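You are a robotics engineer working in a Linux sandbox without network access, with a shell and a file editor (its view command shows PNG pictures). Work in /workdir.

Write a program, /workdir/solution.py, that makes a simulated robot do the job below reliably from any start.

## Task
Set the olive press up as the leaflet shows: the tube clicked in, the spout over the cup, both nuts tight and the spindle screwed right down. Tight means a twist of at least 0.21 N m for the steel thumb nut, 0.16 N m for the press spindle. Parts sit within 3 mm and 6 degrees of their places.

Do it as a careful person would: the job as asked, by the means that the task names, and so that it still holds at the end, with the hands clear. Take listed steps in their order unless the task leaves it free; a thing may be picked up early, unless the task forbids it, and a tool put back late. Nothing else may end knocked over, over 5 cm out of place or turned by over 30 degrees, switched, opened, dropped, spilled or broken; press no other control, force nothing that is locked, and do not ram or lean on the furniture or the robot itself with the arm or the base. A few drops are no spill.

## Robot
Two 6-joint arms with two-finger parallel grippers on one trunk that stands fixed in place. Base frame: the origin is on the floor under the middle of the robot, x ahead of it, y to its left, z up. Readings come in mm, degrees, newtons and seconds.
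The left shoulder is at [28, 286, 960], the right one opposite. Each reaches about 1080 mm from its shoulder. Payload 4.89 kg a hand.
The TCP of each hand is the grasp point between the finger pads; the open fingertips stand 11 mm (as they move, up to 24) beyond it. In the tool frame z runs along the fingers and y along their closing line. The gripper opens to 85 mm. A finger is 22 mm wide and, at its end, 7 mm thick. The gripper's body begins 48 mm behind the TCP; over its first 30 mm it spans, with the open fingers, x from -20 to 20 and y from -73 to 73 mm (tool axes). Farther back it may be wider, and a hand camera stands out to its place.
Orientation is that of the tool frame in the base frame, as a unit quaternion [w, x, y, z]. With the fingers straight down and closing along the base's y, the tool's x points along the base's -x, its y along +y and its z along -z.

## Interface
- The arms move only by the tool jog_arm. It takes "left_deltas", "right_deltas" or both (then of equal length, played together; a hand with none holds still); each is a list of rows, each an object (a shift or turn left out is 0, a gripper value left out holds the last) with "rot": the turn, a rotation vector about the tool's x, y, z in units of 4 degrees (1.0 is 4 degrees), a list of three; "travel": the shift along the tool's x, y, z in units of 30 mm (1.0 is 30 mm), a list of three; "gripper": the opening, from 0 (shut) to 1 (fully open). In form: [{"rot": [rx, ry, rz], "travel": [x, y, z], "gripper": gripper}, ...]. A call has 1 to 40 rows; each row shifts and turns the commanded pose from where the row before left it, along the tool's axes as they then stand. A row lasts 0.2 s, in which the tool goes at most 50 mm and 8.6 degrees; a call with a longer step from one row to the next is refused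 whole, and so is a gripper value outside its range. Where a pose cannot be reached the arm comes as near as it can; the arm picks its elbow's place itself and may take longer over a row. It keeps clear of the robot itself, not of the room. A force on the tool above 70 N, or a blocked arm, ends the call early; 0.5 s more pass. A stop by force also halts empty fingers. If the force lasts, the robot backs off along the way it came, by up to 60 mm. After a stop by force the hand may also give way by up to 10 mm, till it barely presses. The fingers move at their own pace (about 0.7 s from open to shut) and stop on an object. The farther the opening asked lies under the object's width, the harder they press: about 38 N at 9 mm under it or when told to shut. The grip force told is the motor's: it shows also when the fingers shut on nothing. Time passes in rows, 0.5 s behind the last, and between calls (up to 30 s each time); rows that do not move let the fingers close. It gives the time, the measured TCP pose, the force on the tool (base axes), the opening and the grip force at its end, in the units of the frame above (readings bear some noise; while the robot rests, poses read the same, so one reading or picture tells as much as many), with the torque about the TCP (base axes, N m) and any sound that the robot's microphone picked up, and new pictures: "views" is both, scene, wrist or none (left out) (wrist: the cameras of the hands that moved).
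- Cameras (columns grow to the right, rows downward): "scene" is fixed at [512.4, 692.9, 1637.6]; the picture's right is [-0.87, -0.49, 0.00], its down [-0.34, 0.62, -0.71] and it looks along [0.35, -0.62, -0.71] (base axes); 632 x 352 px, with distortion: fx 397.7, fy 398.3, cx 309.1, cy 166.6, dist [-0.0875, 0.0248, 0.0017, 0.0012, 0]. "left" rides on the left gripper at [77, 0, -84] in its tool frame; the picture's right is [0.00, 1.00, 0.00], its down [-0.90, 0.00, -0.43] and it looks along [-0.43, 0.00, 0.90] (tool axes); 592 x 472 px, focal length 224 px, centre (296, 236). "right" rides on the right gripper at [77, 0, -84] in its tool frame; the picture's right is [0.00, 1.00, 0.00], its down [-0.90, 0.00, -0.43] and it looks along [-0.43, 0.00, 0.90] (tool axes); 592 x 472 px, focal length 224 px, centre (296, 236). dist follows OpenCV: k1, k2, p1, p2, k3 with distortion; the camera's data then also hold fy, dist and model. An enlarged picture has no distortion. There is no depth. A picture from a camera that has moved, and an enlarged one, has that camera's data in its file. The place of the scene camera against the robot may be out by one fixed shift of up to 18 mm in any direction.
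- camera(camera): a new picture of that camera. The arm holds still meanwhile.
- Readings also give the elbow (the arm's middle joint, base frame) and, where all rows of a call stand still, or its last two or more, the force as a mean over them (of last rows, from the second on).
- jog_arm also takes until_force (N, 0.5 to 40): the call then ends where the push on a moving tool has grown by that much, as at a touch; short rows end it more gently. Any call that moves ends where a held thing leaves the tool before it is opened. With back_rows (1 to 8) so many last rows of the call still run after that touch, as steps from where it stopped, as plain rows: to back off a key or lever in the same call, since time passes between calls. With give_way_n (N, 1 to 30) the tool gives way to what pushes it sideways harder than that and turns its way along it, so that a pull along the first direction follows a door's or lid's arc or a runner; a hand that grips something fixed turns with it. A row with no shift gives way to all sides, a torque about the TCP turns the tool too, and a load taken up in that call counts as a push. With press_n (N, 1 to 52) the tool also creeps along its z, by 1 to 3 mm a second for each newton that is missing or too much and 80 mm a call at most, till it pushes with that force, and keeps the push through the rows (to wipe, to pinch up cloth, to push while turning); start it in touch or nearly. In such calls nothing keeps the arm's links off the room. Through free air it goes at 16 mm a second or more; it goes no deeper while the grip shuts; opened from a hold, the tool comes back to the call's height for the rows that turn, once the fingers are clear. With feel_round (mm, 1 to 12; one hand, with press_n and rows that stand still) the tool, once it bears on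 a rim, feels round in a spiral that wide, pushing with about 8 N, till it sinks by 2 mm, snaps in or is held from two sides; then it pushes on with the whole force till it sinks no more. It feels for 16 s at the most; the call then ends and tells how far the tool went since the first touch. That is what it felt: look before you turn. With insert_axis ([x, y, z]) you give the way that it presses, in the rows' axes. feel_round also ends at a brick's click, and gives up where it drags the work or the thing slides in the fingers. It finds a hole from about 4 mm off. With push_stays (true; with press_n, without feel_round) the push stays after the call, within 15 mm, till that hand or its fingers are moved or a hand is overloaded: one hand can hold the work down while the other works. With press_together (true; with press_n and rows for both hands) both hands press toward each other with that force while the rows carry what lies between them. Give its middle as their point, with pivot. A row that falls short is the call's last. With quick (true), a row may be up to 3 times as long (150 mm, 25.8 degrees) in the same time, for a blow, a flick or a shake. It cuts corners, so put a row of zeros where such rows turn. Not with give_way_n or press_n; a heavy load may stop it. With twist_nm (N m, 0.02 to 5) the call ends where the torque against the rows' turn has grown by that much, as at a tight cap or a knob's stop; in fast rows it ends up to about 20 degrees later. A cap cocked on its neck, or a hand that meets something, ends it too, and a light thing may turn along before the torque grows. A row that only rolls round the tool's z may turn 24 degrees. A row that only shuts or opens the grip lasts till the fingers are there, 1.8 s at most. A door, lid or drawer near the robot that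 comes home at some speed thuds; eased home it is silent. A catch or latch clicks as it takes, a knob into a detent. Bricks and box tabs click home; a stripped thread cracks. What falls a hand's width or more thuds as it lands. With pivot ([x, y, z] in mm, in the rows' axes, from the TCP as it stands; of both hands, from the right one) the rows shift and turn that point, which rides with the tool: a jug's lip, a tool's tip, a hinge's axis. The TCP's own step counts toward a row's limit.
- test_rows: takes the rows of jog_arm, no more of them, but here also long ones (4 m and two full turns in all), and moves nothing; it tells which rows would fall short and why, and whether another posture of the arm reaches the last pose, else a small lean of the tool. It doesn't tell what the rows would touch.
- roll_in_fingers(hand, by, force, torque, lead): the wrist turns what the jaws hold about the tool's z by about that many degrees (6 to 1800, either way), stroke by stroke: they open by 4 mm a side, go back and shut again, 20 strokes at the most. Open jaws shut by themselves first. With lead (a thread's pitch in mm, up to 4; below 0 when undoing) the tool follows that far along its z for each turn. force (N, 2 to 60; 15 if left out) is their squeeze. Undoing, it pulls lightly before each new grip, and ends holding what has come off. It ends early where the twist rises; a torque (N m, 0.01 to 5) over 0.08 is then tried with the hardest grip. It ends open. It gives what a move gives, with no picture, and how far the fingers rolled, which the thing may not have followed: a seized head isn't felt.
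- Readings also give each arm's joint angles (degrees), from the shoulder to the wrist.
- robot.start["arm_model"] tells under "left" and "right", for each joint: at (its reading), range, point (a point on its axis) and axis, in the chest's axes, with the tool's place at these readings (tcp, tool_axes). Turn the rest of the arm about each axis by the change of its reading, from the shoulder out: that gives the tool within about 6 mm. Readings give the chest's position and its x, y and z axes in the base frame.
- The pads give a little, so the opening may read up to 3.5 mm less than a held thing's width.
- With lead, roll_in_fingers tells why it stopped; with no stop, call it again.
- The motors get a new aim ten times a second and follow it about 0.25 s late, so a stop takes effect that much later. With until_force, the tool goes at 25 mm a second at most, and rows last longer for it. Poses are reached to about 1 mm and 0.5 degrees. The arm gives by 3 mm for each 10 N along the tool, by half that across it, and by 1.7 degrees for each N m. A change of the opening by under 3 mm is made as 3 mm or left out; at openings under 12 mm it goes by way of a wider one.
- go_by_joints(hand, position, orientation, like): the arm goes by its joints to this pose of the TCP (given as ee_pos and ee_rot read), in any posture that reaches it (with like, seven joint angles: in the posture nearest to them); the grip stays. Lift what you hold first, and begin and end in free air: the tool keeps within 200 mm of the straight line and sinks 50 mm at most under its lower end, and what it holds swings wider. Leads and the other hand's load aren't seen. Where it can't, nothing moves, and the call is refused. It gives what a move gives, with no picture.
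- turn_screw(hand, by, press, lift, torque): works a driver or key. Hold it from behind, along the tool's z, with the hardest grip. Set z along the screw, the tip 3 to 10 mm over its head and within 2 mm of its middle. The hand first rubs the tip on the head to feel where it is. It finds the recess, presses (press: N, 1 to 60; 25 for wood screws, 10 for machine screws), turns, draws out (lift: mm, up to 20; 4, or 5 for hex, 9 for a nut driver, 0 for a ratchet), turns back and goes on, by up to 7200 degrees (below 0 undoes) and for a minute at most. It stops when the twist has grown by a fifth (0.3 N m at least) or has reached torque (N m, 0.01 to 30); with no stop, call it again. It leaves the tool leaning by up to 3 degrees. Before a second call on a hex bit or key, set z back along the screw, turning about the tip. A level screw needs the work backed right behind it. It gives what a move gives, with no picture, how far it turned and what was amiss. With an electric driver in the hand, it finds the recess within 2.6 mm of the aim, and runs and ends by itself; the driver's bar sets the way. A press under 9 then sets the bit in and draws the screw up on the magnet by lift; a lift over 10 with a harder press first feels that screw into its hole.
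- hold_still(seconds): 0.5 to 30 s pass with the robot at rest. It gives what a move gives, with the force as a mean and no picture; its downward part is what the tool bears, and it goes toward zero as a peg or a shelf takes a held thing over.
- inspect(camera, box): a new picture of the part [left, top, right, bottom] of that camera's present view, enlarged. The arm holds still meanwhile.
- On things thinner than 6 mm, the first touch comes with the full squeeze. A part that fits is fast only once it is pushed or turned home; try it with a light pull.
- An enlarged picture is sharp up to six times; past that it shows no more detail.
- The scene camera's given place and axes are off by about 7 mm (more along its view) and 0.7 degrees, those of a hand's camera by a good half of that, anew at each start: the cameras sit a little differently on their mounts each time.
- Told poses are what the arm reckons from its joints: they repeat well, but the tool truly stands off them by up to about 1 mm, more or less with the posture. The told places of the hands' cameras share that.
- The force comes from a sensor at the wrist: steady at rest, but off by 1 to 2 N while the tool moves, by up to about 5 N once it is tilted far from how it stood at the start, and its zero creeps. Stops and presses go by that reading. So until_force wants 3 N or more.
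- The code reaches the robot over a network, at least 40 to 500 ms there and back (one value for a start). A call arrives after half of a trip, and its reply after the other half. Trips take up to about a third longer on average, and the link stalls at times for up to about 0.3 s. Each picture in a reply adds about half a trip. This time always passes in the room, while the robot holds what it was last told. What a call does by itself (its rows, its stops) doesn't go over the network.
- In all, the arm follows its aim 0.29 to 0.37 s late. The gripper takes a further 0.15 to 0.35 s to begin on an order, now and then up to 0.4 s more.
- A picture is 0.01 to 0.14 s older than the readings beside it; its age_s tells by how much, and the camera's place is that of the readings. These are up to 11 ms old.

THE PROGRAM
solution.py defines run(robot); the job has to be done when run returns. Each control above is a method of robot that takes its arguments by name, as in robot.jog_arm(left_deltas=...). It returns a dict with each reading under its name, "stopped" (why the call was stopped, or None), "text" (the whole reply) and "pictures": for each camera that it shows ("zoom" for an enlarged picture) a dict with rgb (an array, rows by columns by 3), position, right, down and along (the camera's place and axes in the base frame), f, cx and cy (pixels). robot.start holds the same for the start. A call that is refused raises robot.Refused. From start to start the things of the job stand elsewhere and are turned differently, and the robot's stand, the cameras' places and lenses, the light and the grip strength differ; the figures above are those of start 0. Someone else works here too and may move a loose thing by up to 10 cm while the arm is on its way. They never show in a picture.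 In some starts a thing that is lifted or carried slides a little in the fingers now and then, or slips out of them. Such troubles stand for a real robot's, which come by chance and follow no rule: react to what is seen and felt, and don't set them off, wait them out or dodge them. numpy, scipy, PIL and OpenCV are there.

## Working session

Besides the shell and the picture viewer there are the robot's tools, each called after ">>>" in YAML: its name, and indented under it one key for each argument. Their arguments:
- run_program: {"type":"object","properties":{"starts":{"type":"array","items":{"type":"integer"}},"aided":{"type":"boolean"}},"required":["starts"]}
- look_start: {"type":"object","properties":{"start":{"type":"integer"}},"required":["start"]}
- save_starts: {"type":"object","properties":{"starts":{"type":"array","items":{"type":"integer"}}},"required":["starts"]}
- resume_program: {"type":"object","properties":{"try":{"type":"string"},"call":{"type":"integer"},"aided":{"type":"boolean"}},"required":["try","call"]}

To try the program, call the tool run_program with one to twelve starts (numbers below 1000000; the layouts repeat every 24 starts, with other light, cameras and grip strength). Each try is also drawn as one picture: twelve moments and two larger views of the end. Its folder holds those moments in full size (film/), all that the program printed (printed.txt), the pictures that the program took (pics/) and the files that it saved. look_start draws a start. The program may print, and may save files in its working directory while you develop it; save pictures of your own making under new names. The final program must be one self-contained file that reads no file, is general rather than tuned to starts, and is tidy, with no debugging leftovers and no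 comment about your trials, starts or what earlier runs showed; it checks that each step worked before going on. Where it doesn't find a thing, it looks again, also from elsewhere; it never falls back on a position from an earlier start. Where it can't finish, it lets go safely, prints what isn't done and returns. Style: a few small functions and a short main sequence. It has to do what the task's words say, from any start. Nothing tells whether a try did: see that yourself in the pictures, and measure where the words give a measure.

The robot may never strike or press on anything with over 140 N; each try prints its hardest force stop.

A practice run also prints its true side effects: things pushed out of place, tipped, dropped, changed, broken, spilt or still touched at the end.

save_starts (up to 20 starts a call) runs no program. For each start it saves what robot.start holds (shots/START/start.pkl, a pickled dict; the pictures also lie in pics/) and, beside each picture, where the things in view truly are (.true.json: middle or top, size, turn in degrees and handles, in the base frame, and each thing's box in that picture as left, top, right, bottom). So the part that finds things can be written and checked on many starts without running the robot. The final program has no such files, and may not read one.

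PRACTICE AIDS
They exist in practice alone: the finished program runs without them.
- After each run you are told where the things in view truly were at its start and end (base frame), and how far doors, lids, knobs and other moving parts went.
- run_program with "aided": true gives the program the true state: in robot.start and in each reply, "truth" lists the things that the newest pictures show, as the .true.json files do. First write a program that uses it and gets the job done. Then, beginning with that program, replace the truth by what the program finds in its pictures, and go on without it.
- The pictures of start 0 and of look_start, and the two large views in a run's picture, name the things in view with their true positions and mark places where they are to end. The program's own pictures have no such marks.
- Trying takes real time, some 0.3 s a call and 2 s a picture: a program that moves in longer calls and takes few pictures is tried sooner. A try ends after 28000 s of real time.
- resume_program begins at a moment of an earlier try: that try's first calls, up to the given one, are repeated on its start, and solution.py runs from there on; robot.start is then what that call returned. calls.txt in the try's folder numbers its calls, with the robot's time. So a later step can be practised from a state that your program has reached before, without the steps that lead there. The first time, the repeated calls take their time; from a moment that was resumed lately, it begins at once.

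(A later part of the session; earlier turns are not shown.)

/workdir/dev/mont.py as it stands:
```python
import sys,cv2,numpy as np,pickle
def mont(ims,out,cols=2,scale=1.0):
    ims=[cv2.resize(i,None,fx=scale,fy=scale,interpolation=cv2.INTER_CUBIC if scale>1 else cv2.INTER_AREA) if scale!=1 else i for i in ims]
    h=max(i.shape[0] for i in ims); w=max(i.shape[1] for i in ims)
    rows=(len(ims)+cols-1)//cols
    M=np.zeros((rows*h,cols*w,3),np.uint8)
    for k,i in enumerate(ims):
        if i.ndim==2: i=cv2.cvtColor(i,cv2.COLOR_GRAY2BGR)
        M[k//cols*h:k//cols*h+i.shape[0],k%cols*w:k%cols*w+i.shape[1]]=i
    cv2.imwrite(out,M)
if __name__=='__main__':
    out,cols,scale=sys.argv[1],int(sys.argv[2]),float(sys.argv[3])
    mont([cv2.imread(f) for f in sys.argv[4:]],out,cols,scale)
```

```bash
cd /workdir && cat src/50_parts.py src/60_look.py
```

```text
# ---------------------------------------------------------------- the parts

@dataclasses.dataclass
class Grasp:
    hold: np.ndarray        # the tool's pose in the part's frame
    width: float            # between the fingers
    opening: float          # of the fingers on their way to it
    cost: float


def grasp(fingertips, width, cost=0, spare=24):
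    """The grasp in which the fingers end at a pose in the part's frame."""
    return Grasp(fingertips @ shift(z=-tip_length(width)), width, width + spare, cost)


def balls_at(points, radius):
    return np.c_[points, np.full(len(points), radius)]


@dataclasses.dataclass(eq=False)
class Part:
    name: str
    outline: object
    tint: tuple             # of its top
    balls: np.ndarray       # cover it
    rests: list             # (pose on the table with its top over the origin, yaws to search); the best comes last
    grasps: list = ()
    makeshifts: list = ()   # grasps that will only do to shift it on the table
    symmetry: int = 0       # the least turn about its axis that leaves it as it was; 0 if it is round
    entry: float = 12       # from how far above its place it has to go straight down
    push: float = 4         # the force with which it is felt to be down
    slack: float = 2.7      # how far from its place it may be seen
    sure: float = 0.7       # the mark from which it is taken as found when it is examined
    lookalikes: list = ()   # poses in its own frame that it is easily mistaken for
    close_outline: object = None

    def __post_init__(self):
        self.close_outline = self.close_outline or self.outline

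    def turned(self, pose):
        """Poses that are all as good as this one."""
        return [pose @ spin('z', angle) @ spin('x', flip) for angle in range(0, 360, self.symmetry or 10)
                for flip in ((0, 180) if self.rests is IN_THE_RACK else (0,))]

    def aligned(self, pose, model):
        """The pose, turned about its axis as near to the model as makes no difference."""
        angle = bearing((inverse(pose) @ model)[:, 0])
        return pose @ spin('z', self.symmetry * round(angle / self.symmetry) if self.symmetry else angle)

    def overturned(self):
        """Its pose upside down on the same spot, in its own frame."""
        return shift(z=2 * self.bounds(np.eye(4))[0][2]) @ spin('x', 180)

    def tumbled(self, middle):
        """The poses in which it may have come down with its middle at a point."""
        return [shift(*middle) @ spin('z', yaw) @ spin('y', pitch) @ shift(*-self.bounds(np.eye(4))[0]) for pitch in (0, 90, 180)
                for yaw in range(0, 360 if pitch == 90 else self.symmetry or 1, 15 if self.symmetry >= 180 else 30)]

    def blocks(self, pose):
        return [(x, y, 0, 0, 0, r, z + r) for x, y, z, r in carry_balls(pose, self.balls)]

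    def bounds(self, pose):
        """The middle and the radius of a ball about it."""
        middle = (self.balls[:, :3].min(axis=0) + self.balls[:, :3].max(axis=0)) / 2
        return carry(pose, middle), np.max(norm(self.balls[:, :3] - middle) + self.balls[:, 3])


PRESS_BALLS = np.vstack([balls_at([(0, y, z) for y in POSTS for z in range(810, 950, 15)], 14), (0, 0, 790, 90)])
UPRIGHT = [(np.eye(4), [0])]
IN_THE_RACK = [(shift(z=67) @ spin('y', -90), range(0, 180, 5))]

BED_PLATE = Part('press', bed_outline, RED, np.array([(0, 0, BED - 80, 80)]), [(shift(z=-TABLE), range(-20, 21, 4))])
STAND = Part('stand', stand_outline, DARK, balls_at([(x, y, 15) for x in (-15, 15) for y in (-15, 15)], 15), UPRIGHT)
CUP = Part('cup', cup_outline, BLUE, np.array([(0, 0, 23, 28)]), [(shift(-23, 0, 22) @ spin('y', 84), ()), *UPRIGHT],
           grasps=[grasp(shift(z=26) @ pointing(0, tilt), 54, tilt / 5) for tilt in (0, 12, 25)],
           makeshifts=[grasp(shift(z=z) @ pointing(0, tilt, roll) @ shift(z=10), 51, spare=16)
                       for z, tilt in ((30, 40), (30, 50), (30, 85), (22, 130), (22, 140)) for roll in (0, 180)],
           close_outline=cup_body, sure=0.63)
PAN = Part('pan', pan_outline, STEEL, np.vstack([balls_at([*ring(73, 21, 60), *ring(72, 3, 24)], 3), (-92, 0, 10, 13)]),
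           [(np.eye(4), range(0, 360, 5))], symmetry=360, lookalikes=[spin('z', angle) for angle in (-9, -4.5, 4.5, 9)],
           grasps=[grasp(spin('z', angle) @ shift(73.5, 0, 8 + abs(tilt) / 6) @ pointing(90, tilt, roll), 3, abs(tilt) / 3)
                   for angle in (140, 130, 120) for tilt in (0, -20, 20) for roll in (0, 180)])
TUBE = Part('tube', tube_outline, STEEL, balls_at([(0, 0, z) for z in (11, 31, 51)], 12),
            [(shift(-31, 0, 11) @ spin('y', 90), range(0, 360, 10))], entry=21, push=6, lookalikes=[shift(z=62) @ spin('x', 180)],
            grasps=[grasp(shift(9 - 11 * math.cos(math.radians(tilt)), 0, 42) @ pointing(0, tilt, roll), 22)
                    for tilt, roll in ((45, 0), (55, 0), (62, 180), (70, 180))],
            makeshifts=[grasp(shift(z=z) @ spin('x', skew) @ pointing(0, tilt, roll) @ shift(z=6), 22,
                              abs(z - 31) / 3 + abs(skew), spare=10 + abs(skew) / 2)
                        for z, skew in ((31, 0), (14, 0), (48, 0), (31, -25), (31, 25))
                        for tilt in (40, 55, 70, 90, 110, 125, 140) for roll in (0, 180)],
            close_outline=functools.partial(tube_outline, tint=ANY))
MAT = Part('mat', mat_outline, OLIVE, balls_at([*ring(54, 0, 24), *ring(30, 0, 8)], 7), IN_THE_RACK, entry=27, slack=7, sure=0.6,
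           grasps=[grasp(shift(x=-40) @ pointing(0, 90, roll), 10) for roll in (90, -90)])
DISC = Part('disc', disc_outline, STEEL, balls_at([*ring(56, 0, 24), *ring(30, 0, 8)], 5), IN_THE_RACK, entry=27, slack=5,
            lookalikes=[shift(z=-4), shift(z=4)], close_outline=disc_face,
            grasps=[grasp(shift(x=-40) @ pointing(0, 90, roll), 4) for roll in (90, -90)])
BLOCK = Part('block', block_outline, BROWN, np.vstack([balls_at(ring(50, 6, 20), 9), (0, 0, 15, 23)]), UPRIGHT, entry=24, push=6,
             grasps=[grasp(shift(z=18 + tilt / 6) @ pointing(0, tilt), 46, tilt / 5) for tilt in (0, 15, 30)],
             close_outline=block_top)
BEAM = Part('beam', beam_outline, RED, balls_at([(x, y, 12) for x in (-9, 9) for y in range(-114, 115, 19)], 13),
            [(np.eye(4), range(0, 180, 3))], symmetry=180, entry=42, push=15, sure=0.55,
            grasps=[grasp(shift(0, tilt / 6 - y, 4 + tilt / 7) @ pointing(90, tilt, roll), 40, tilt / 8 + y / 2, spare=16)
                    for y in (0, 30) for tilt, roll in ((15, 0), (30, 0), (45, 0), (30, 180), (45, 180), (55, 180))],
            makeshifts=[grasp(shift(0, y, 4 + abs(lean) / 2 + tilt / 7) @ spin('y', lean) @ pointing(90, tilt), 40,
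                              abs(lean) + abs(y) / 2, spare=16)
                        for y in (0, -30, 30, -60, 60) for lean in (0, -8, 8, -15, 15, -21, 21) for tilt in (0, 25)])
NUT = Part('nut', nut_outline, STEEL, balls_at(ring(7, 8, 6), 9), [(shift(-8, 0, 15) @ spin('y', 90), ()), *UPRIGHT],
           push=5, close_outline=nut_body,
           grasps=[grasp(shift(tilt / 15, 0, 3 + tilt / 7) @ pointing(0, tilt), 30, tilt / 8, spare=20) for tilt in (20, 30, 40, 50)],
           makeshifts=[grasp(shift(x, 0, z) @ pointing(0, tilt, roll), 30, spare=10) for roll in (0, 180)
                       for x, z, tilt in ((0, 5, 0), (5, 10, 65), (5, 11, 90), (6, 8, 130), (5, 9, 140), (3, 10, 155))])
SPINDLE = Part('spindle', spindle_outline, BLACK,
               np.vstack([balls_at(ring(18, 64, 6), 10), balls_at([(0, 0, z) for z in (8, 24, 40)], 9)]),
               [(shift(z=3), range(0, 60, 10)), (shift(-55, 0, 7.5) @ spin('y', 74), range(0, 360, 8))],
               symmetry=60, entry=27, push=8, sure=0.58, lookalikes=[spin('z', angle) for angle in (20, 40)],
               grasps=[grasp(shift(z=z) @ pointing(0, tilt, roll) @ shift(z=14), 55, tilt / 10 + 2 * (z - 65), spare=16)
                       for z in (65, 70) for tilt in (28, 40, 55, 70, 85) for roll in (0, 180)],
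               makeshifts=[*(grasp(shift(-12, 0, 65) @ pointing(0, 90, roll), 16, spare=16) for roll in (90, -90)),
                           *(grasp(shift(z=36) @ pointing(0, tilt, roll) @ shift(z=6), 16, 25) for tilt in (110, 135) for roll in (0, 180))])
# ---------------------------------------------------------------- looking

# Stiffnesses of three shifts, three turns and the part's turn about its own axis.
ON_A_LEVEL = (0.2, 0.2, 20, 20, 20, 0.1, 0.05)     # a part that rests, in the base's axes
IN_THE_JAWS = (0.1, 0.6, 0.1, 1.5, 0.2, 1.5, 0.1)   # a part that is held, in the tool's axes
IN_THE_PRESS = (0.1, 0.1, 0.3, 1, 1, 0.1, 0.05)     # a part that has been fitted, in the base's axes
ANYHOW = (0.05, 0.05, 0.05, 0.05, 0.05, 0.05, 0.05)
VIEWS = ((820, 340, 520, 0, 6), (850, 100, 500, 10, 12), (800, 420, 440, 35, 22))   # x, y, distance, azimuth, tilt


@dataclasses.dataclass(eq=False)
class Thing:
    """A part as seen somewhere, with a mark from 0 to 1 for how well it matched."""
    part: Part
    pose: np.ndarray
    mark: float
    astray: bool = False    # whether it may lie anyhow and anywhere

    def covers(self, other):
        hull = cv2.convexHull(carry(self.pose, self.part.balls[:, :3])[:, :2].astype(np.float32))
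        middle = other.part.bounds(other.pose)[0]
        return cv2.pointPolygonTest(hull, tuple(middle[:2]), True) > -10 - self.part.balls[:, 3].min()


def refine(outline, pictures, guess, axes, stiffness, reaches):
    """Moves a guessed pose, along and about the given axes, until the outline lies on the pictures' edges."""
    def place(values, _=None):
        return axes @ nudge(values[:6]) @ inverse(axes) @ guess @ spin('z', values[6])

    values, share = fit(outline, pictures, place, stiffness, reaches)
    return place(values), share


def identify(picture, part, guess, lookalikes, reaches=(6, 4, 2, 1, 1)):
    """The part as it rests near the guess."""
    def attempt(start):
        pose, share = refine(part.outline, [picture], start, shift(*part.bounds(guess)[0]), ON_A_LEVEL, reaches)
        return Thing(part, part.aligned(pose, guess), share * max(0, colour_match(picture, part.outline, pose)[0]))

    return max((attempt(guess @ other) for other in (np.eye(4), *lookalikes)), key=lambda thing: thing.mark)


def look_at(arm, part, guess, lookalikes=()):
    middle, radius = part.bounds(guess)
    return identify(arm.snap(middle, radius + 15), part, guess, lookalikes)


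def look_with_both(arm, part, guesses, axes, stiffness):
    """The part as both hands' cameras see it near one of the guesses, by this arm's reckoning."""
    middle, radius = part.bounds(guesses[0])
    pictures = [each.snap(middle, radius + 12) for each in (arm, arm.other)]
    pictures[1].camera = arm.press @ inverse(arm.other.press) @ pictures[1].camera
    fits = [refine(part.close_outline, pictures, guess, axes, stiffness, (radius / 8 + 4, 5, 3, 2, 1, 1)) for guess in guesses]
    pose, share = max(fits, key=lambda fitted: fitted[1])
    return Thing(part, part.aligned(pose, guesses[0]), share)


def stand_back(arm):
    """Both hands go out of the way, to where their cameras see the press."""
    for each in (arm, arm.other):
        each.stand_by()
        if each.opening < 80:
            each.grip(85)
    arm.feel()


def look_in_press(arm, part, seat):
    """The part as it is seen at its seat."""
    stand_back(arm)
    goal = arm.press @ seat
    return look_with_both(arm, part, [goal @ other for other in (np.eye(4), *part.lookalikes)], shift(*part.bounds(goal)[0]), IN_THE_PRESS)


def overview(arm, view, middle_y=0):
    x, y, distance, azimuth, tilt = view
    target = np.array([x, middle_y + arm.outwards * y, TABLE])
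    arm.other.stand_by()
    arm.go(arm.viewpoint(target, distance, pointing(-arm.outwards * azimuth, tilt)))
    if arm.opening < 80:
        arm.grip(85)
    arm.feel()
    picture = arm.snap(target, 340)
    if arm.wood is None:
        arm.wood = picture.wood = wood_colour(picture)
    return picture


def slots_beside(mats):
    """The places in the rack next to these mats and between them."""
    poses = [mat.pose @ shift(z=step * SLOT_PITCH) for mat in mats for step in (-1, 1, -2, 2, -3, 3)]
    taken = [mat.pose for mat in mats]
    return [pose for n, pose in enumerate(poses) if all(norm((pose - other)[:3, 3]) > 25 for other in taken + poses[:n])]


def note(arm, things):
    """These are now the things on this arm's half of the table."""
    for thing in arm.things:
        arm.blocks.pop(thing, None)
    arm.things = things
    arm.blocks.update({thing: thing.part.blocks(thing.pose) for thing in things})


def look_round(arm, view, parts):
    """Notes which of the parts stand on this arm's half of the table, and where."""
    picture = overview(arm, view, arm.press[1, 3])
    x, y, _ = carry(inverse(arm.press), TABLE_TOP).T
    beside_press = (x < -160) | (abs(y) > 135) & ((x < 140) | (abs(y) > 250))
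    in_reach = norm((TABLE_TOP - carry(MIRROR[arm.side], SHOULDER))[:, :2]) < 1040
    area = TABLE_TOP[(abs(arm.outwards * y - 320) < 350) & beside_press & in_reach]
    picture.hiders = np.vstack([picture.hiders, carry_balls(arm.press, PRESS_BALLS)])
    things = []
    for group in (set(parts) - {DISC}, set(parts) & {DISC}, {STAND}):
        candidates = []
        for part in group:
            mats = [thing for thing in things if thing.part is MAT]
            guesses = slots_beside(mats) if part is DISC else search(picture, part, area, 2 + 2 * parts.count(part))
            candidates += [identify(picture, part, guess, (), (4, 2, 1.5)) for guess in guesses]
        for thing in sorted(candidates, key=lambda thing: -thing.mark):
            wanted = sum(other.part is thing.part for other in things) < max(1, parts.count(thing.part))
            if wanted and thing.mark > 0.15 and not any(other.covers(thing) or thing.covers(other) for other in things):
                things.append(thing)
    log('round', arm.side, *(f'{t.part.name} {t.part.bounds(t.pose)[0][:2].round()} {t.mark:.2f};' for t in things))
    note(arm, things)
    if view == VIEWS[0]:
        arm.table_view = picture
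    arm.blocks['rack'] += [(*thing.pose[:2, 3], bearing(thing.pose[:, 2]), 26, 52, 0, RACK_TOP)
                           for thing in things if thing.part in (MAT, DISC)]


def find(arms, part, parts):
    """The arm that has the part before it, and the part as it sees it; parts are all that are still loose."""
    def marks(arm):
        return [thing.mark for thing in arm.things if thing.part is part] + [0]

    for view, arm in itertools.product(VIEWS, sorted(arms, key=lambda arm: -max(marks(arm)))):
        look_round(arm, view, parts)
        for thing in (thing for thing in arm.things if thing.part is part):
            closer = look_at(arm, part, thing.pose, part.lookalikes)
            log('closer', part.name, closer.pose[:3, 3], closer.mark)
            if closer.mark > 0.25:
                thing.pose = closer.pose
                return arm, thing
    raise Trouble(f'the {part.name} was not found')


def watch(arms):
    """Each hand's whole view of the table."""
    stand_back(arms[0])
    return [arm.snap(carry(arm.press, (0, 0, BED)), 2000) for arm in arms]


def difference(old, new, tint):
    """An image of two layers: how far a picture has taken on a tint since an earlier one, and where it is not hidden."""
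    pixels = np.dstack(np.indices(new.rgb.shape[:2])[::-1]) - new.centre
    points = carry(new.camera, 500 * np.dstack([pixels / new.f, np.ones(new.rgb.shape[:2])]))
    was, now = (cv2.GaussianBlur(np.sqrt(image), (0, 0), 1.2) for image in (old.sample(old.project(points)), new.rgb))
    beyond = np.maximum(now - cv2.dilate(was, None), cv2.erode(was, None) - now).max(axis=2)
    change = np.clip(beyond / 0.6 - 0.3, 0, 1) * (0.3 + 0.7 * cv2.dilate(likeness(new, tint), None))
    seen = new.shows(points)
    return np.dstack([seen * cv2.GaussianBlur(change, (0, 0), 1.5), seen])


def likeliest_spot(part, spots, change):
    """The spot at which the part, lying one way or another, covers the most change."""
    marks = [change(spots[:, None] + carry(pose, part.balls[:, :3])).mean(axis=1) for pose in part.tumbled((0, 0, 0))]
    return spots[np.max(marks, axis=0).argmax()]


def changed_places(part, before, after, blocks):
    """The places where the pictures have changed as they would if the part had fallen there, the likeliest first."""
    images = [(new, difference(old, new, part.tint)) for old, new in zip(before, after)]

    def change(points):
        total = sum(picture.sample(picture.project(points), image) for picture, image in images)
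        return total[..., 0] / (total[..., 1] + 0.5)

    room = TABLE_TOP[::2, None] + np.outer(range(8, 210, 6), (0, 0, 1))
    spots = np.vstack([piece[change(piece) > 0.17] for piece in np.array_split(room, 8)])
    height = np.concatenate([gaps(balls_at(piece, 0), blocks).min(axis=1) for piece in np.array_split(spots, 20)])
    spots = spots[(height > -3) & (height < 35)]
    for _ in range(4):
        if len(spots):
            near = norm(spots - likeliest_spot(part, spots[::len(spots) // 3000 + 1], change)) < 20 + part.bounds(np.eye(4))[1] / 3
            yield part.tumbled(likeliest_spot(part, spots[near], change))
            spots = spots[~near]


def best_match(part, pictures, guesses):
    """The part as it lies, in whatever way, near one of the guesses."""
    def match(guess, reaches):
        pose, share = refine(part.close_outline, pictures, guess, shift(*part.bounds(guess)[0]), ANYHOW, reaches)
        inside = carry(pose, part.balls[None, :, :3])
        own = np.mean([picture.sample(picture.project(inside), image) for picture, image in zip(pictures, images)])
        return Thing(part, pose, share * min(1, own / 0.2), astray=True)

    images = [cv2.dilate(likeness(picture, part.tint), np.ones((15, 15))) for picture in pictures]
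    rough = sorted((match(guess, (16, 11, 8, 5, 3)) for guess in guesses), key=lambda thing: -thing.mark)
    turns = [np.eye(4), part.overturned(), *(spin('z', angle) for angle in (20, 40) if part.symmetry == 60)]
    return max((match(thing.pose @ turn, (6, 4, 3, 2, 1, 1)) for thing in rough[:5] for turn in turns), key=lambda thing: thing.mark)


def examine(arm, part, guesses):
    """The part as it is seen from three sides, near one of the guesses."""
    (middle, radius), pictures = part.bounds(guesses[0]), []
    arm.other.stand_by()
    for azimuth, tilt in ((10, 12), (-25, 35), (55, 38), (20, 45), (0, 30), (35, 25)):
        with contextlib.suppress(Trouble):
            arm.go(arm.viewpoint(middle, 330, pointing(-arm.outwards * azimuth, tilt)))
            arm.feel()
            pictures.append(arm.snap(middle, radius + 40))
        if len(pictures) == 3:
            break

    return best_match(part, pictures, guesses) if len(pictures) > 1 else Thing(part, guesses[0], 0)


def find_stray(arms, part, parts, before, others):
    """Like find, for a part that has fallen since the pictures from before, which showed the others; None if it is not seen."""
    after, resting = watch(arms), []
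    for arm in arms:
        look_round(arm, VIEWS[0], parts)
        after.append(arm.table_view)
        resting += [[thing.pose, *part.tumbled(part.bounds(thing.pose)[0])] for thing in arm.things
                    if thing.part is part and all(norm((thing.pose - other.pose)[:3, 3]) > 10 for other in others)]
    blocks = arms[0].obstacles(*(thing for arm in arms for thing in arm.things if thing.part is part))
    for guesses in itertools.chain(resting, changed_places(part, before, after, blocks)):
        arm = max(arms, key=lambda arm: arm.outwards * (guesses[0][1, 3] - arm.press[1, 3]))
        thing = examine(arm, part, guesses)
        log('stray', part.name, len(guesses), part.bounds(guesses[0])[0], '->', part.bounds(thing.pose)[0], thing.pose[:3, 2], thing.mark, truth(part.name))
        if thing.mark > part.sure:
            for each in arms:
                same = [other for other in each.things if thing.covers(other) and (other.part is part or other.mark < 0.3)]
                note(each, [other for other in each.things if other not in same] + [thing] * (each is arm))
            return arm, thing
    return None


def calibrate(arm, press):
    """Sees the press from several sides, which gives both its pose and how the camera sits on the hand."""
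    target, pictures = carry(press, (-40, 0, 800)), []
    arm.other.stand_by()
    for distance, azimuth, tilt, roll in ((330, 20, 30, -85), (300, 20, 45, 0), (350, 15, 33, 130), (560, 60, 42, 0)):
        arm.go(arm.viewpoint(target, distance, pointing(-arm.outwards * azimuth, tilt, -arm.outwards * roll)))
        arm.feel()
        pictures.append(arm.snap(target, 175))

    def place(values, picture):
        return picture.camera @ inverse(picture.told @ nudge(values[3:])) @ press @ shift(*values[:2]) @ spin('z', values[2])

    values, share = fit(press_outline, pictures, place, [0, 0, 0] + [0.02] * 6, (12, 8, 5, 3, 2, 1.5, 1, 1))
    log('calibrate', arm.side, values, share)
    if share > 0.55:
        arm.correction, arm.press = nudge(values[3:]), press @ shift(*values[:2]) @ spin('z', values[2])
        arm.rest = arm.joints
    return share > 0.55


def press_blocks(press):
    def block(x, y, *size):
        return (*carry(press, (x, y, 0))[:2], bearing(press[:, 0]), *size)

    return [block(-40, 0, 120, 135, 0, BOARD), block(0, 0, 20, 125, 0, 800), block(0, 0, 0, 0, 80, PAN_FLOOR),
            block(0, 0, 0, 0, 5, PAN_FLOOR + 16), block(RING_X, 0, 0, 0, 28, BOARD + 4),
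            *(block(0, y, 0, 0, 9, SHOULDERS) for y in POSTS), *(block(0, y, 0, 0, 4, STUD_TOPS) for y in POSTS),
            block(330, 0, 150, 250, 0, 800), block(350, 0, 130, 250, 0, 1010)]


def survey(arms, parts):
    """Finds the press, calibrates both cameras on it and notes what stands about."""
    for view, arm in itertools.product(VIEWS[1:] + VIEWS[:1], arms):
        for guess in search(overview(arm, view), BED_PLATE, TABLE_TOP, 1):
            log('press', guess[:2, 3], bearing(guess[:, 0]))
            arm.blocks['press'] = press_blocks(guess)
            arm.blocks['unseen'] = [(*TABLE_BLOCK[:6], 870)]
            if calibrate(arm, guess) and calibrate(arm.other, arm.press):
                arm.blocks['press'] = press_blocks(arm.press)
                for each in (arm.other, arm):
                    look_round(each, VIEWS[0], parts)
                del arm.blocks['unseen']
                return
    raise Trouble('the press was not found')
```

```bash
cd /workdir && cat src/70_handle.py src/80_steps.py
```

```text
# ---------------------------------------------------------------- taking and placing

BACK = shift(z=-70)                             # from a grasp to the pose before it
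LIFT = 45                                       # how far a part is first lifted straight up
HOVER = 20                                      # how far over its entry it is carried


@dataclasses.dataclass
class Plan:
    ease: float
    grasp: Grasp
    flipped: bool           # whether the wrist is turned over
    here: np.ndarray        # the part's pose when it is taken
    goal: np.ndarray = None  # and when it is let go


def easiest(arm, poses, way, flipped, opening, rise, blocks):
    """Of these poses of a part, the one that suits the arm best in this grasp, and how well it does."""
    tools = [pose @ way.hold for pose in poses]
    marks = [arm.ease((tool, tool @ BACK, shift(z=rise) @ tool), flipped, opening, blocks) for tool in tools]
    return poses[np.argmax(marks)], max(marks)


def ways_to_take(arm, thing, grasps, blocks):
    """Plans for those of the grasps in which the arm can get at a thing."""
    plans = []
    for way, flipped in itertools.product(grasps, (False, True)):
        here, ease = easiest(arm, thing.part.turned(thing.pose), way, flipped, way.opening, LIFT, blocks)
        plans.append(Plan(ease - way.cost - 10 * flipped, way, flipped, here))
    return [plan for plan in plans if plan.ease > -math.inf]


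def best_plan(arm, part, ways, place, blocks):
    """The best of the ways to take a part that also get it to this place, or None."""
    plans = []
    for plan in ways:
        goal, ease = easiest(arm, part.turned(place), plan.grasp, plan.flipped, plan.grasp.width + 8, part.entry + HOVER, blocks)
        plans.append(dataclasses.replace(plan, ease=plan.ease + ease, goal=goal))
    return max((plan for plan in plans if plan.ease > -math.inf), key=lambda plan: plan.ease, default=None)


def plan_move(arm, thing, place, blocks):
    """A way to take a thing straight to its place, or None."""
    return best_plan(arm, thing.part, ways_to_take(arm, thing, thing.part.grasps, blocks), place, blocks)


def plan_shift(arm, thing, place, blocks):
    """A way to shift a thing to a free spot of the table from which it can be taken to its place, or None."""
    part = thing.part
    ways = ways_to_take(arm, thing, [*part.grasps, *part.makeshifts], blocks) if part.makeshifts else []
    ways = sorted(ways, key=lambda plan: -plan.ease)[:12]
    for (rest, _), x, y, yaw in itertools.product(part.rests[::-1], (800, 730), (400, 320, 480), (0, 45, -45, 90, -90, 135, -135, 180)):
        spot = shift(x, arm.outwards * y, TABLE) @ spin('z', yaw) @ rest
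        if ways and gaps(carry_balls(spot, part.balls), blocks).min() > 40:
            plan = best_plan(arm, part, ways, spot, blocks)
            if plan and plan_move(arm, Thing(part, spot, 1), place, blocks):
                return plan
    return None


def reach(arm, tool, part):
    """Goes forward, with care, to a pose in which the open fingers stand about a part."""
    arm.settle(tool @ shift(z=-50))
    for _ in range(2):
        if not arm.follow(tool, step=5, until_force=6) or norm(between(arm.pose, tool)[:3]) < 2.5:
            return
        log('touch', between(tool, arm.pose), arm.force)
    raise Trouble(f'the fingers met something at the {part.name}')


def close_on(arm, way, part):
    arm.grip(way.width - 12)
    if not max(way.width - 5, 1.5) < arm.opening < way.width + 6:
        raise Trouble(f'the fingers missed the {part.name}')


def take(arm, thing, plan):
    """Grips the thing and lifts it; the arm then knows it as its load."""
    part, here = thing.part, plan.here
    arm.other.stand_by()
    arm.grip(plan.grasp.opening)
    arm.go(here @ plan.grasp.hold @ BACK, plan.flipped)
    if not thing.astray:
        arm.feel()
        seen = look_at(arm, part, here, [other for other in part.lookalikes if other[2, 2] > 0])
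        log('seen', part.name, between(here, seen.pose), seen.mark)
        if seen.mark < 0.15 or norm(between(here, seen.pose)) > 15:
            raise Trouble(f'the {part.name} is no longer where it was')
        here = seen.pose
    tool = here @ plan.grasp.hold
    reach(arm, tool, part)
    close_on(arm, plan.grasp, part)
    log('grip', part.name, arm.opening, arm.force)
    arm.blocks.pop(thing, None)
    arm.origin = here
    carry_as(arm, part, here)
    arm.move(shift(z=LIFT) @ tool, step=12)


def carry_as(arm, part, pose):
    arm.held = inverse(arm.pose) @ pose
    arm.load = [carry_balls(arm.held, part.balls)]


def check_hold(arm, part):
    """Measures how the part sits in the fingers."""
    arm.feel()
    guess, pads = arm.pose @ arm.held, arm.pose @ shift(z=15)
    sight = unit((pads - arm.pose @ arm.mount)[:3, 3])
    guesses = [guess, *(guess @ other for other in part.lookalikes), *(shift(*step * sight) @ guess for step in (-5, 5)),
               *(pads @ spin('y', angle) @ inverse(pads) @ guess for angle in (-9, 9))]
    seen = look_with_both(arm, part, guesses, pads, IN_THE_JAWS)
    log('hold', part.name, between(pads, seen.pose @ inverse(guess) @ pads), seen.mark)
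    if seen.mark < 0.3:
        raise Trouble(f'the {part.name} has shifted in the fingers')
    carry_as(arm, part, seen.pose)


def lower(arm, part, goal, beyond):
    """Takes the held part down to a touch, giving way to the side where it binds; returns its height over the goal."""
    tool = goal @ inverse(arm.held)
    arm.settle(shift(z=part.entry) @ tool)
    free, aside = arm.feel(), np.zeros(2)
    for height in np.arange(part.entry - 3, -beyond - 1, -3):
        if arm.follow(*[shift(*aside, height) @ tool] * 3):
            raise Trouble(f'the {part.name} could not be lowered ({arm.reply["stopped"]})')
        push = arm.force - free
        log('   down', height, arm.pose[:3, 3] - tool[:3, 3], push)
        if push[2] > part.push:
            arm.move(shift(*aside, max(height, arm.pose[2, 3] - tool[2, 3] - 1)) @ tool)
            break
        aside = np.clip(aside + push[:2] / 6, -3, 3)
    log('lower', arm.pose[:3, 3] - tool[:3, 3], push, aside)
    return arm.pose[2, 3] - tool[2, 3]


def release(arm, by=12):
    arm.grip(arm.opening + by)
    arm.load, arm.held = [], None
    arm.move(arm.aim @ BACK, step=10)


def go_over(arm, part, goal):
    """Carries the held part to above a goal."""
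    arm.go(shift(z=part.entry + HOVER) @ goal @ inverse(arm.held), arm.joints[4] < 0)


def set_aside(arm, part, spot):
    go_over(arm, part, spot)
    lower(arm, part, spot, beyond=15)
    release(arm)


def fit_in(arm, part, goal):
    """Lowers the held part into its place, trying to the sides where it will not go in, and lets go.

    A layer is not lowered to a touch, as a finger is under it; it slides down the tube by itself.
    """
    blocks, layer = arm.obstacles('table') - (0, 0, 0, 0, 0, 0, 3), part.rests is IN_THE_RACK
    go_over(arm, part, goal)
    for x, y in ((0, 0), (0, 0), (1.5, 0), (-1.5, 0), (0, 1.5), (0, -1.5)):
        check_hold(arm, part)
        tool = goal @ inverse(arm.held)
        if arm.ease((tool, shift(z=part.entry) @ tool), arm.joints[4] < 0, arm.opening, blocks) == -math.inf:
            break
        if lower(arm, part, shift(x, y) @ goal, beyond=0 if layer else 8) < 2.2:
            return release(arm, 8 if layer else 12)
        arm.move(shift(z=part.entry + HOVER / 2) @ tool, step=8)
    raise Trouble(f'the {part.name} would not go into its place')


def bring(seer, thing, seat):
    """Takes a thing to its seat in the press and returns the arm that did so.

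    Where no grasp will do for that, it only shifts the thing to a better spot, and returns None.
    """
    for arm, planner in itertools.product((seer, seer.other), (plan_move, plan_shift)):
        plan = planner(arm, thing, arm.press @ seat, arm.obstacles(thing, 'table'))
        if plan:
            log('plan', thing.part.name, arm.side, planner.__name__, plan.ease, *(backward(arm.side, T @ plan.grasp.hold, plan.flipped).round() for T in (plan.here, plan.goal)))
            take(arm, thing, plan)
            if planner is plan_shift:
                return set_aside(arm, thing.part, plan.goal)
            fit_in(arm, thing.part, plan.goal)
            return arm
    raise Trouble(f'there is no way to take the {thing.part.name}')


def back_off(arm, part):
    """Puts back what the hand still holds, or draws the empty hand away."""
    if arm.held is not None:
        arm.follow(shift(z=30) @ arm.aim, step=8)
        with contextlib.suppress(Trouble):
            set_aside(arm, part, arm.origin)
    if arm.held is None and gaps(arm.balls(), arm.obstacles()).min() < 70:
        arm.grip(arm.opening + 14)
        arm.follow(arm.aim @ BACK, step=10)


@contextlib.contextmanager
def attempt(arms, part):
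    """After a mishap with a part, gets the hands clear so that the step can be tried again."""
    try:
        yield
    except Trouble as trouble:
        print(f'Mishap: {trouble}.')
        log('TROUBLE', trouble, truth(part.name))
        for arm in arms:
            back_off(arm, part)


# ---------------------------------------------------------------- the steps

TUBE_TOP = 878.0
LOWEST_RELEASE, FINGER_ROOM = 860.0, 25.0       # for a level layer with a finger under it: over the pan's rim, over the stack
PAN_SEAT = shift(0.9, 0.6, BED)                 # the layers settle towards the hand that lets them go, so it leans the other way


@dataclasses.dataclass
class Thread:
    length: float           # from its first bite to tight
    pitch: float
    torque: float           # N m, with a margin over what counts as tight
    grasps: list


NUT_THREAD = Thread(7.5, 1.25, 0.33, NUT.grasps[:3])
SPINDLE_THREAD = Thread(12, 2, 0.28, [grasp(shift(z=65) @ pointing(0, tilt) @ shift(z=12), 51, tilt / 8) for tilt in (20, 30, 40)])


def sits(thing, goal):
    """Whether a thing is seen to be in this pose."""
    part = thing.part
    miss = min((between(goal, pose) for pose in part.turned(thing.pose)), key=lambda miss: norm(miss[3:]))
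    turn = miss[3:] if part.symmetry >= 180 else miss[3:5]
    if norm(miss[:3]) < 30: log('sits', part.name, miss, thing.mark, truth(part.name, z=goal[2, 3]))
    return thing.mark > 0.25 and norm(miss[:3]) < part.slack and norm(turn) < 4.5


def put(arms, loose, part, seat, release_at=None):
    """Gets a loose part into its seat, which is given in the press's frame, and sees that it is there."""
    press_views, before, astray = watch(arms), None, False
    for _ in range(10):
        for arm in arms:
            arm.origin = None
        with attempt(arms, part):
            arm, thing = astray and find_stray(arms, part, loose, *before) or find(arms, part, loose)
            if not astray:
                before = (press_views + [each.table_view for each in arms],
                          [other for each in arms for other in each.things if other is not thing])
            if not sits(thing, arm.press @ seat):
                arm = bring(arm, thing, seat if release_at is None else release_at)
                if arm is None:
                    continue
                if not sits(look_in_press(arm, part, seat), arm.press @ seat):
                    raise Trouble(f'the {part.name} does not sit right')
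            loose.remove(part)
            arm.blocks.pop(thing, None)
            arm.blocks[part, len(loose)] = part.blocks(arm.press @ seat)
            save_state(f'{13 - len(loose)}{part.name}', arms, [p.name for p in loose])
            return arm
        astray = astray or any(arm.origin is not None for arm in arms)
    raise Trouble(f'the {part.name} is not in its place')


def press_down(arm, top):
    """Presses on a point with the edge of the shut fingers until something snaps."""
    blocks = np.array(arm.blocks['press'], float)
    tools = [(tilt, top @ pointing(azimuth, tilt) @ shift(-11, 0, -tip_length(0))) for azimuth in range(-60, 61, 15) for tilt in (15, 25, 35)]
    _, tool = max(tools, key=lambda entry: arm.ease((entry[1], shift(z=30) @ entry[1]), False, 0, blocks) - entry[0] / 5)
    arm.grip(0)
    arm.go(shift(z=30) @ tool)
    arm.settle(shift(z=8) @ tool)
    free = arm.feel()
    for depth in range(0, 52, 4):
        if arm.follow(shift(z=-depth) @ tool) or 'snap' in arm.sounds or arm.force[2] - free[2] > 52 or arm.pose[2, 3] < tool[2, 3] - 9:
            break
    log('click', depth, arm.force - free, arm.pose[:3, 3] - tool[:3, 3], tool[:3, 2])
    arm.move(shift(z=30) @ tool, step=10)


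def click_tube(arm, seat):
    """Presses the tube home; returns where its axis then stands in the press's frame."""
    for _ in range(4):
        tube = look_in_press(arm, TUBE, seat)
        if 'snap' in arm.sounds + arm.other.sounds and sits(tube, arm.press @ seat):
            return shift(*(inverse(arm.press) @ tube.pose)[:2, 3])
        with attempt([arm], TUBE):
            press_down(arm, shift(*tube.pose[:2, 3], TUBE_TOP))
    raise Trouble('the tube has not clicked in')


def stack_layers(arms, loose, axis):
    """Threads mats and disc on the tube; returns the height of the stack's top."""
    top = PAN_FLOOR
    for part in (MAT, MAT, DISC, MAT, MAT):
        thickness = part.grasps[0].width
        put(arms, loose, part, axis @ shift(z=top + thickness / 2), axis @ shift(z=max(LOWEST_RELEASE, top + FINGER_ROOM)))
        top += thickness
    return top


def plan_strokes(arms, seat, thread, blocks):
    """The arm, the grasp, the part's pose at the start of a stroke and the stroke's angle that suit best."""
    plans = []
    for arm, way, swing, azimuth in itertools.product(arms, thread.grasps, (60, 90, 120), range(-30, 121, 15)):
        start = arm.press @ seat @ spin('z', azimuth)
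        tools = [start @ shift(z=height) @ spin('z', -angle) @ way.hold
                 for angle in range(0, swing + 1, 30) for height in (1.5, thread.length + 25)]
        plans.append((arm.ease(tools, False, way.width + 14, blocks) + swing / 6 - way.cost, arm, way, start, swing))
    ease, *plan = max(plans, key=lambda plan: plan[0])
    log('strokes', ease, plan[0].side, plan[1].cost * 8, bearing(plan[2][:, 0]), plan[3])
    if ease == -math.inf:
        raise Trouble('there is no room to turn')
    return plan


def twist(arm, axis):
    """The torque with which the tool turns a thing clockwise about an upright axis."""
    return arm.moment[2] + np.cross((arm.pose - axis)[:3, 3] / 1000, arm.force)[2]


def stroke(arm, part, thread, way, start, angles):
    """Grips, turns clockwise, lets go and swings back; returns the angle, whether it met a stop and the last torque.

    It turns through the angles, or with none in small steps up to the thread's torque.
    """
    def helix(turns, sink=0):
        return [start @ shift(z=-sink - thread.pitch * turn / 360) @ spin('z', -turn) @ way.hold for turn in turns]

    free = twist(arm, start)
    close_on(arm, way, part)
    if angles:
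        stopped = bool(arm.follow(*helix(angles, 1), twist_nm=0.2))
    else:
        for tool in helix(range(2, 26, 2)):
            arm.follow(tool)
            log('    step', twist(arm, start) - free)
            if twist(arm, start) - free > thread.torque + 0.05:
                break
        stopped = twist(arm, start) - free > 0.7 * thread.torque
    angle, torque = -bearing((inverse(start) @ arm.pose @ inverse(way.hold))[:, 0]), twist(arm, start)
    arm.grip(way.width + 14)
    torque -= twist(arm, start)
    arm.move(*helix(np.linspace(angle, 0, math.ceil(abs(angle) / 6.9) + 2), thread.pitch * angle / 720))
    return angle, stopped, torque


def tighten(arms, part, seat, thread, height, blocks):
    """Turns a part that stands this high over its seat down its thread, until the torque is reached."""
    arm, way, start, swing = plan_strokes(arms, seat, thread, blocks)
    arm.grip(way.width + 14)
    arm.go(start @ shift(z=height) @ way.hold @ BACK)
    reach(arm, start @ shift(z=height) @ way.hold, part)
    stopped = False
    while height > -2.5:
        step = 6 if height > 1.2 else 3
        angle, stopped, torque = stroke(arm, part, thread, way, start @ shift(z=height), () if stopped else range(step, swing + 1, step))
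        height -= thread.pitch * max(angle, 10) / 360
        log('stroke', angle, stopped, torque, height, arm.force, truth(part.name, z=920))
        if torque > thread.torque:
            return arm.move(arm.aim @ BACK, step=10)
    raise Trouble(f'the {part.name} turns without getting tight')


def screw_down(arms, loose, part, seat, thread):
    """Sets a nut or the spindle on its thread and screws it right down."""
    height = thread.length
    arm = put(arms, loose, part, shift(z=height) @ seat)
    for _ in range(4):
        with attempt(arms, part):
            tighten(arms, part, seat, thread, height, arm.obstacles('table', (part, len(loose))))
            if sits(look_in_press(arm, part, seat), arm.press @ seat):
                return
        seen = max((look_in_press(arm, part, shift(z=rise) @ seat) for rise in np.linspace(0, thread.length, 4)), key=lambda thing: thing.mark)
        height = np.clip(seen.pose[2, 3] - seat[2, 3], 0, thread.length)
    raise Trouble(f'the {part.name} is not tight')


def set_up(arms, loose):
    survey(arms, loose)
    put(arms, loose, CUP, shift(RING_X, 0, BOARD))
    put(arms, loose, PAN, PAN_SEAT)
    tube_seat = PAN_SEAT @ shift(z=PAN_FLOOR - BED)
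    axis = click_tube(put(arms, loose, TUBE, tube_seat @ shift(z=1)), tube_seat)
    top = stack_layers(arms, loose, axis)
    put(arms, loose, BLOCK, shift(*axis[:2, 3] / 2, top))
    put(arms, loose, BEAM, shift(z=SHOULDERS))
    for y in POSTS:
        screw_down(arms, loose, NUT, shift(0, y, BEAM_TOP), NUT_THREAD)
    screw_down(arms, loose, SPINDLE, shift(z=top + 37), SPINDLE_THREAD)
```

```bash
cd /workdir && cat dev/harness.py dev/full.py dev/drop.py dev/lib.py
```

```text
import pickle, os, time
np.set_printoptions(suppress=True, precision=2, linewidth=200)
_LOG = open('log.txt', 'w')
_ST = dict(calls=0, clock=0, n=0, truth=None)
def log(*a):
    _LOG.write(f"[{_ST['calls']} {_ST['clock']:.0f}s] " + ' '.join(f'{x:.2f}' if isinstance(x, float) else str(x) for x in a) + '\n'); _LOG.flush()
class Wrap:
    def __init__(s, robot): s._r = robot; s.start = _ST['start'] = robot.start; s.Refused = robot.Refused
    def __getattr__(s, k):
        f = getattr(s._r, k)
        def g(**kw):
            _ST['calls'] += 1
            r = f(**kw)
            _ST['clock'] = r.get('clock', _ST['clock'])
            if r.get('truth'): _ST['truth'] = r['truth']
            for l in r.get('text', '').split('\n'):
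                if l and not l.startswith(('clock', 'left_', 'right_', 'chest')) and k != 'inspect' and 'as much as was asked' not in l and 'joints allow' not in l and 'stops so far' not in l: log('   TEXT', l[:230])
            if r.get('stopped') and ('as much as was asked' not in r['stopped'] or 'until_force' in kw):
                for h in ('left', 'right'):
                    if h + '_deltas' in kw: log('   at', np.array(r[h + '_ee_pos']), r[h + '_force'], r[h + '_opening'])
            return r
        return g
def _slim(p):
    d = dict(vars(p)); d['rgb'] = d['rgb'].astype(np.uint8); return d
def _shot(tag, pictures, items, data=None):
    _ST['n'] += 1; ims = []
    for pic in pictures:
        im = np.ascontiguousarray(pic.rgb[..., ::-1].astype(np.uint8))
        for outline, pose in items:
            e = outline(carry(inverse(pose), pic.camera[:3, 3])); X = carry(pose, e[:, :3])
            for u, k in zip(pic.project(X), pic.shows(X)):
                cv2.circle(im, tuple(int(round(a * 8)) for a in np.clip(u, -999, 9999)), 8, (0, 255, 0) if k else (255, 0, 255), -1, cv2.LINE_AA, 3)
        cv2.putText(im, f"{_ST['calls']} {tag}", (4, 20), 0, 0.7, (0, 255, 255), 2); ims.append(im)
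    name = f"f{_ST['calls']:04d}_{tag.split()[0]}"
    cv2.imwrite(name + '.jpg', np.hstack(ims))
    pickle.dump(([_slim(p) for p in pictures], [T for _, T in items], data), open(name + '.pkl', 'wb'))
_PICS = []
_snap = Arm.snap
def _snap2(self, *a):
    _PICS.append(_snap(self, *a)); del _PICS[:-4]; return _PICS[-1]
Arm.snap = _snap2
_look_at, _look_round, _both = look_at, look_round, look_with_both
def look_at(arm, part, guess, *a, **k):
    t = _look_at(arm, part, guess, *a, **k); _shot(f'look_{part.name} {t.mark:.2f}', _PICS[-1:], [(part.outline, t.pose)], guess); return t
def look_round(arm, *a):
    _look_round(arm, *a); _shot('round', _PICS[-1:], [(t.part.outline, t.pose) for t in arm.things], arm.press)
def look_with_both(arm, part, guesses, axes, stiffness):
    t = _both(arm, part, guesses, axes, stiffness)
    _shot(f"{'hold' if stiffness is IN_THE_JAWS else 'seat'}_{part.name} {t.mark:.2f}", _PICS[-2:], [(part.close_outline, t.pose)], (guesses, axes, arm.press, _ST['truth'])); return t
_find_stray, _examine, _watch = find_stray, examine, watch
def watch(arms):
    _ST['watch'] = _watch(arms); return list(_ST['watch'])
def examine(arm, part, guesses):
    _PICS.clear(); t = _examine(arm, part, guesses)
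    if _PICS: _shot(f'examine_{part.name} {t.mark:.2f}', _PICS[-3:], [(part.close_outline, t.pose)], (guesses, arm.press, _ST['truth']))
    return t
def find_stray(arms, part, parts, before, others):
    n = _ST['calls']; save_state(f'stray{n}', arms, part.name)
    try: return _find_stray(arms, part, parts, before, others)
    finally: pickle.dump(([_slim(p) for p in before], [_slim(p) for p in _ST['watch'] + [A.table_view for A in arms]], _ST['truth']), open(f'f{n:04d}_watch_{part.name}.pkl', 'wb'))
def truth(*names, z=None):
    return sorted({(*map(int, t['centre']), int(t['yaw']), t['tilt']) for t in _ST['truth'] or [] if t['name'].split()[-1] in names and t['name'] != 'spindle block' and (z is None or -6 < t['centre'][2] - z < 120)})
_KEYS = ('load', 'correction', 'aim', 'mount', 'press', 'held', 'pose', 'joints', 'opening', 'wood', 'rest')
def save_state(name, arms, extra=None):
    log('STATE', name)
    arms = sorted(arms, key=lambda A: A.side)
    things = [[(t.part.name, t.pose, t.mark) for t in A.things] for A in arms]
    pickle.dump(dict(calls=_ST['calls'], clock=_ST['clock'], blocks={(k if isinstance(k, str) else (k[0].name, k[1])): v for k, v in arms[0].blocks.items() if isinstance(k, (str, tuple))}, things=things, extra=extra,
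                     arms=[{k: getattr(A, k) for k in _KEYS} for A in arms], views=[_slim(A.table_view) for A in arms], start={k: v for k, v in _ST['start'].items() if k != 'truth'}), open(f'state_{name}.pkl', 'wb'))
def load_state(robot, path):
    st = pickle.load(open(path, 'rb'))
    now = getattr(robot, 'start', None)
    robot.start = _ST['start'] = st['start']
    st['blocks'] = {(k if isinstance(k, str) else (globals()[k[0].upper()], k[1])): v for k, v in st['blocks'].items()}
    L, R = Arm(robot, 'left', st['blocks']), Arm(robot, 'right', st['blocks']); L.other, R.other = R, L
    for A, d, things in zip((L, R), st['arms'], st['things']):
        A.__dict__.update(d); A.things = [Thing(globals()[n.upper()], T, m) for n, T, m in things]
        A.blocks.update({t: t.part.blocks(t.pose) for t in A.things})
        if now and A.side + '_ee_pos' in now:
            was = A.pose; A.read(now)
            if norm(between(was, A.pose)) > 1: log('RESUME DIFFERS', A.side, between(was, A.pose)); A.aim = A.pose
    for A, d in zip((L, R), st.get('views', ())):
        A.table_view = Picture.__new__(Picture); A.table_view.__dict__.update(d); A.table_view.rgb = d['rgb'].astype(np.float32)
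    _ST['calls'] = st['calls']
    return L, R, st['extra']
def truth_poses(start):
    import json, glob
    seen = {}
    if not isinstance(start, int): seen = {(t['name'], tuple(t['centre'])): t for t in start}
    for f in glob.glob(f'/workdir/shots/{start}/pics/*.true.json') if isinstance(start, int) else []:
        for t in json.load(open(f))['things']: seen[(t['name'], tuple(t['centre']))] = t
    out = {}
    for (n, c), t in sorted(seen.items()):
        n = n if n == 'spindle block' else n.split()[-1]
        T = shift(*c) @ spin('z', t['yaw'])
        T = dict(pan=T @ spin('z', 90) @ shift(14.5, 0, -12), beam=T @ spin('z', 90) @ shift(z=-12), tube=T @ spin('y', 90) @ shift(z=-31),
                 spindle=T @ spin('z', -90) @ spin('y', t['tilt']) @ shift(z=-36.5), mat=T @ spin('z', 90) @ spin('y', 90), disc=T @ spin('z', 90) @ spin('y', 90)).get(n, T @ shift(z=740 - c[2]))
        out.setdefault(n, []).append(T)
    return out
def new_cell(robot):
    blocks = {'table': [TABLE_BLOCK], 'unseen': [(*TABLE_BLOCK[:6], 945)], 'rack': []}
    L, R = Arm(robot, 'left', blocks), Arm(robot, 'right', blocks); L.other, R.other = R, L
    return L, R
def run(robot):
    import traceback
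    robot = Wrap(robot)
    L, R = new_cell(robot)
    try: set_up((R, L), [CUP, PAN, TUBE, MAT, MAT, DISC, MAT, MAT, BLOCK, BEAM, NUT, NUT, SPINDLE]); log('DONE')
    except Exception: log('FAILED', traceback.format_exc()[-900:])
_DROPS = {}
_travel = Arm.travel
_take = take
_RNG = np.random.default_rng()
def take(arm, thing, plan):
    _ST['part'] = thing.part.name; _ST['astray'] = thing.astray; _take(arm, thing, plan)
_fit_in = fit_in
def fit_in(arm, part, goal):
    if _DROPS.get(part.name, 0) > 0:
        _DROPS[part.name] -= 1
        way = arm.route(backward(arm.side, shift(z=part.entry + HOVER) @ goal @ inverse(arm.held), arm.joints[4] < 0))
        k = max(1, int(len(way) * _RNG.uniform(0.02, 1.0) ** 0.7))
        arm.move(*(forward(arm.side, j)[0] for j in way[:k]), step=45)
        log('DROP', part.name, k, len(way), arm.pose[:3, 3])
        arm.grip(arm.opening + (40 if part in (MAT, DISC) else 12)); arm.load, arm.held = [], None; arm.robot.hold_still(seconds=2); arm.feel()
        raise Trouble('dropped on purpose')
    _fit_in(arm, part, goal)
import glob,pickle,sys,json
sys.path.insert(0,'/workdir/dev')
from mont import mont
exec(''.join(open(f).read() for f in sorted(glob.glob('/workdir/src/*.py'))))
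np.set_printoptions(suppress=True,precision=2,linewidth=170)
def P(d):
    p=Picture.__new__(Picture); p.__dict__.update(d); p.rgb=p.rgb.astype(np.float32); return p
def draw(pic,outline,pose,scale=1,im=None,col=(0,255,0),crop=False):
    if im is None: im=cv2.resize(pic.rgb[...,::-1].astype(np.uint8),None,fx=scale,fy=scale,interpolation=cv2.INTER_CUBIC)
    e=outline(carry(inverse(pose),pic.camera[:3,3])); X=carry(pose,e[:,:3]); s=pic.shows(X)
    U=(pic.project(X)+0.5)*scale-0.5
    for u,k in zip(U,s):
        cv2.circle(im,tuple(int(round(a*8)) for a in np.clip(u,-999,9999)),8,col if k else (255,0,255),-1,cv2.LINE_AA,3)
    if crop:
        a=np.maximum(U.min(0)-crop,0).astype(int); b=(U.max(0)+crop).astype(int); im=im[a[1]:b[1],a[0]:b[0]]
    return im
exec('def truth_poses'+open('/workdir/dev/harness.py').read().split('def truth_poses')[1].split('def new_cell')[0])
def startpic(s,side):
    d=pickle.load(open(f'/workdir/shots/{s}/start.pkl','rb')); p=Picture(d['pictures'][side],np.eye(4),np.empty((0,4))); return p
def log(*a): print(*(f'{x:.2f}' if isinstance(x,float) else x for x in a))
_ST={}
exec('def load_state'+open('/workdir/dev/harness.py').read().split('def load_state')[1].split('def truth_poses')[0])
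def state(p): return load_state(type('R',(),{})(),p)
def shot(pat):
    ps,T,data=pickle.load(open(glob.glob(pat)[0],'rb')); return [P(p) for p in ps],T,data
```

```bash
cd /workdir && cat dev/g7.py && ls -la /tmp/m.png && ls runs | tail -15
```

```text
exec(open('/workdir/dev/lib.py').read())
import time
log=lambda *a:None
order=[('cup',shift(RING_X,0,BOARD),BOARD),('pan',PAN_SEAT,0),('tube',shift(z=815),0),('mat',shift(z=860),819),('mat',shift(z=860),829),('disc',shift(z=860),836),('mat',shift(z=863),843),('mat',shift(z=873),853),('block',shift(z=858),0),('beam',shift(z=904),0),('nut',shift(0,-105,935.5),0),('nut',shift(0,105,935.5),0),('spindle',shift(z=907),0)]
ims=[]
for run in sys.argv[1:]:
    L,R,_=state(f'runs/{run}/state_1cup.pkl')
    im=np.full((330,720,3),255,np.uint8); px=lambda p:(int(360-p[1]/2),int(600-p[0]/2))
    for b in L.obstacles('table'):
        cv2.circle(im,px(b),int((b[5]+min(b[3],b[4]))/2),(200,200,200),1)
    for k,(n,seat,z) in enumerate(order):
        if k==0: continue
        part=globals()[n.upper()]
        c=[(t.mark,A,t) for A in (L,R) for t in A.things if t.part is part and t in A.blocks]
        if not c: print('none',n); continue
        _,A,t=max(c,key=lambda e:e[0])
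        for A in (A,A.other):
            plan=plan_move(A,t,A.press@seat,A.obstacles(t,'table'))
            if plan: break
        if not plan:
            A=A.other; A.blocks.pop(t); t=Thing(part,shift(800,A.outwards*400,740)@part.rests[-1][0],1); A.blocks[t]=[]; plan=plan_move(A,t,A.press@seat,A.obstacles(t,'table'))
            if not plan: print('noplan',n); continue
        A.blocks.pop(t); A.other.joints=A.other.rest
        A.opening=plan.grasp.width; A.pose=plan.here@plan.grasp.hold; carry_as(A,part,plan.here)
        A.joints=backward(A.side,shift(z=LIFT)@A.pose,plan.flipped)
        goal=backward(A.side,shift(z=part.entry+HOVER)@plan.goal@inverse(A.held),plan.flipped)
        res=[]
        for mode in (0,1):
            if mode==0: keep=Arm.ways_round; Arm.ways_round=lambda s,g:[]
            t0=time.time(); way=A.route(goal); dt=time.time()-t0
            if mode==0: Arm.ways_round=keep
            C=np.array([part.bounds(forward(A.side,j)[0]@A.held)[0] for j in way])
            res.append(f'rows {len(way)} len {norm(np.diff(C,axis=0)).sum():.0f} zmax {C[:,2].max():.0f} mean {C[:,2].mean():.0f} {dt:.1f}s')
        col=tuple(int(v) for v in cv2.applyColorMap(np.array([[k*19]],np.uint8),cv2.COLORMAP_TURBO)[0,0])
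        cv2.polylines(im,[np.array([px(p) for p in C])],False,col,1); cv2.putText(im,n,px(C[0]),0,0.35,col)
        print(run[4:],n,A.side[0],' | '.join(res),f'goal {C[-1,2]:.0f}',flush=True)
        A.load=[]; A.held=None; A.blocks[part,k]=part.blocks(A.press@(shift(z=z) if z and k else seat))
    ims.append(im)
mont(ims,'/tmp/m.png',2)
-rw-r--r-- 1 agent agent 94651 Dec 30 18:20 /tmp/m.png
028_start2
028_start8
029_start13
030_start0
030_start1
030_start10
030_start2
030_start3
030_start8
031_start0
031_start1
031_start10
031_start13
031_start2
031_start8
```

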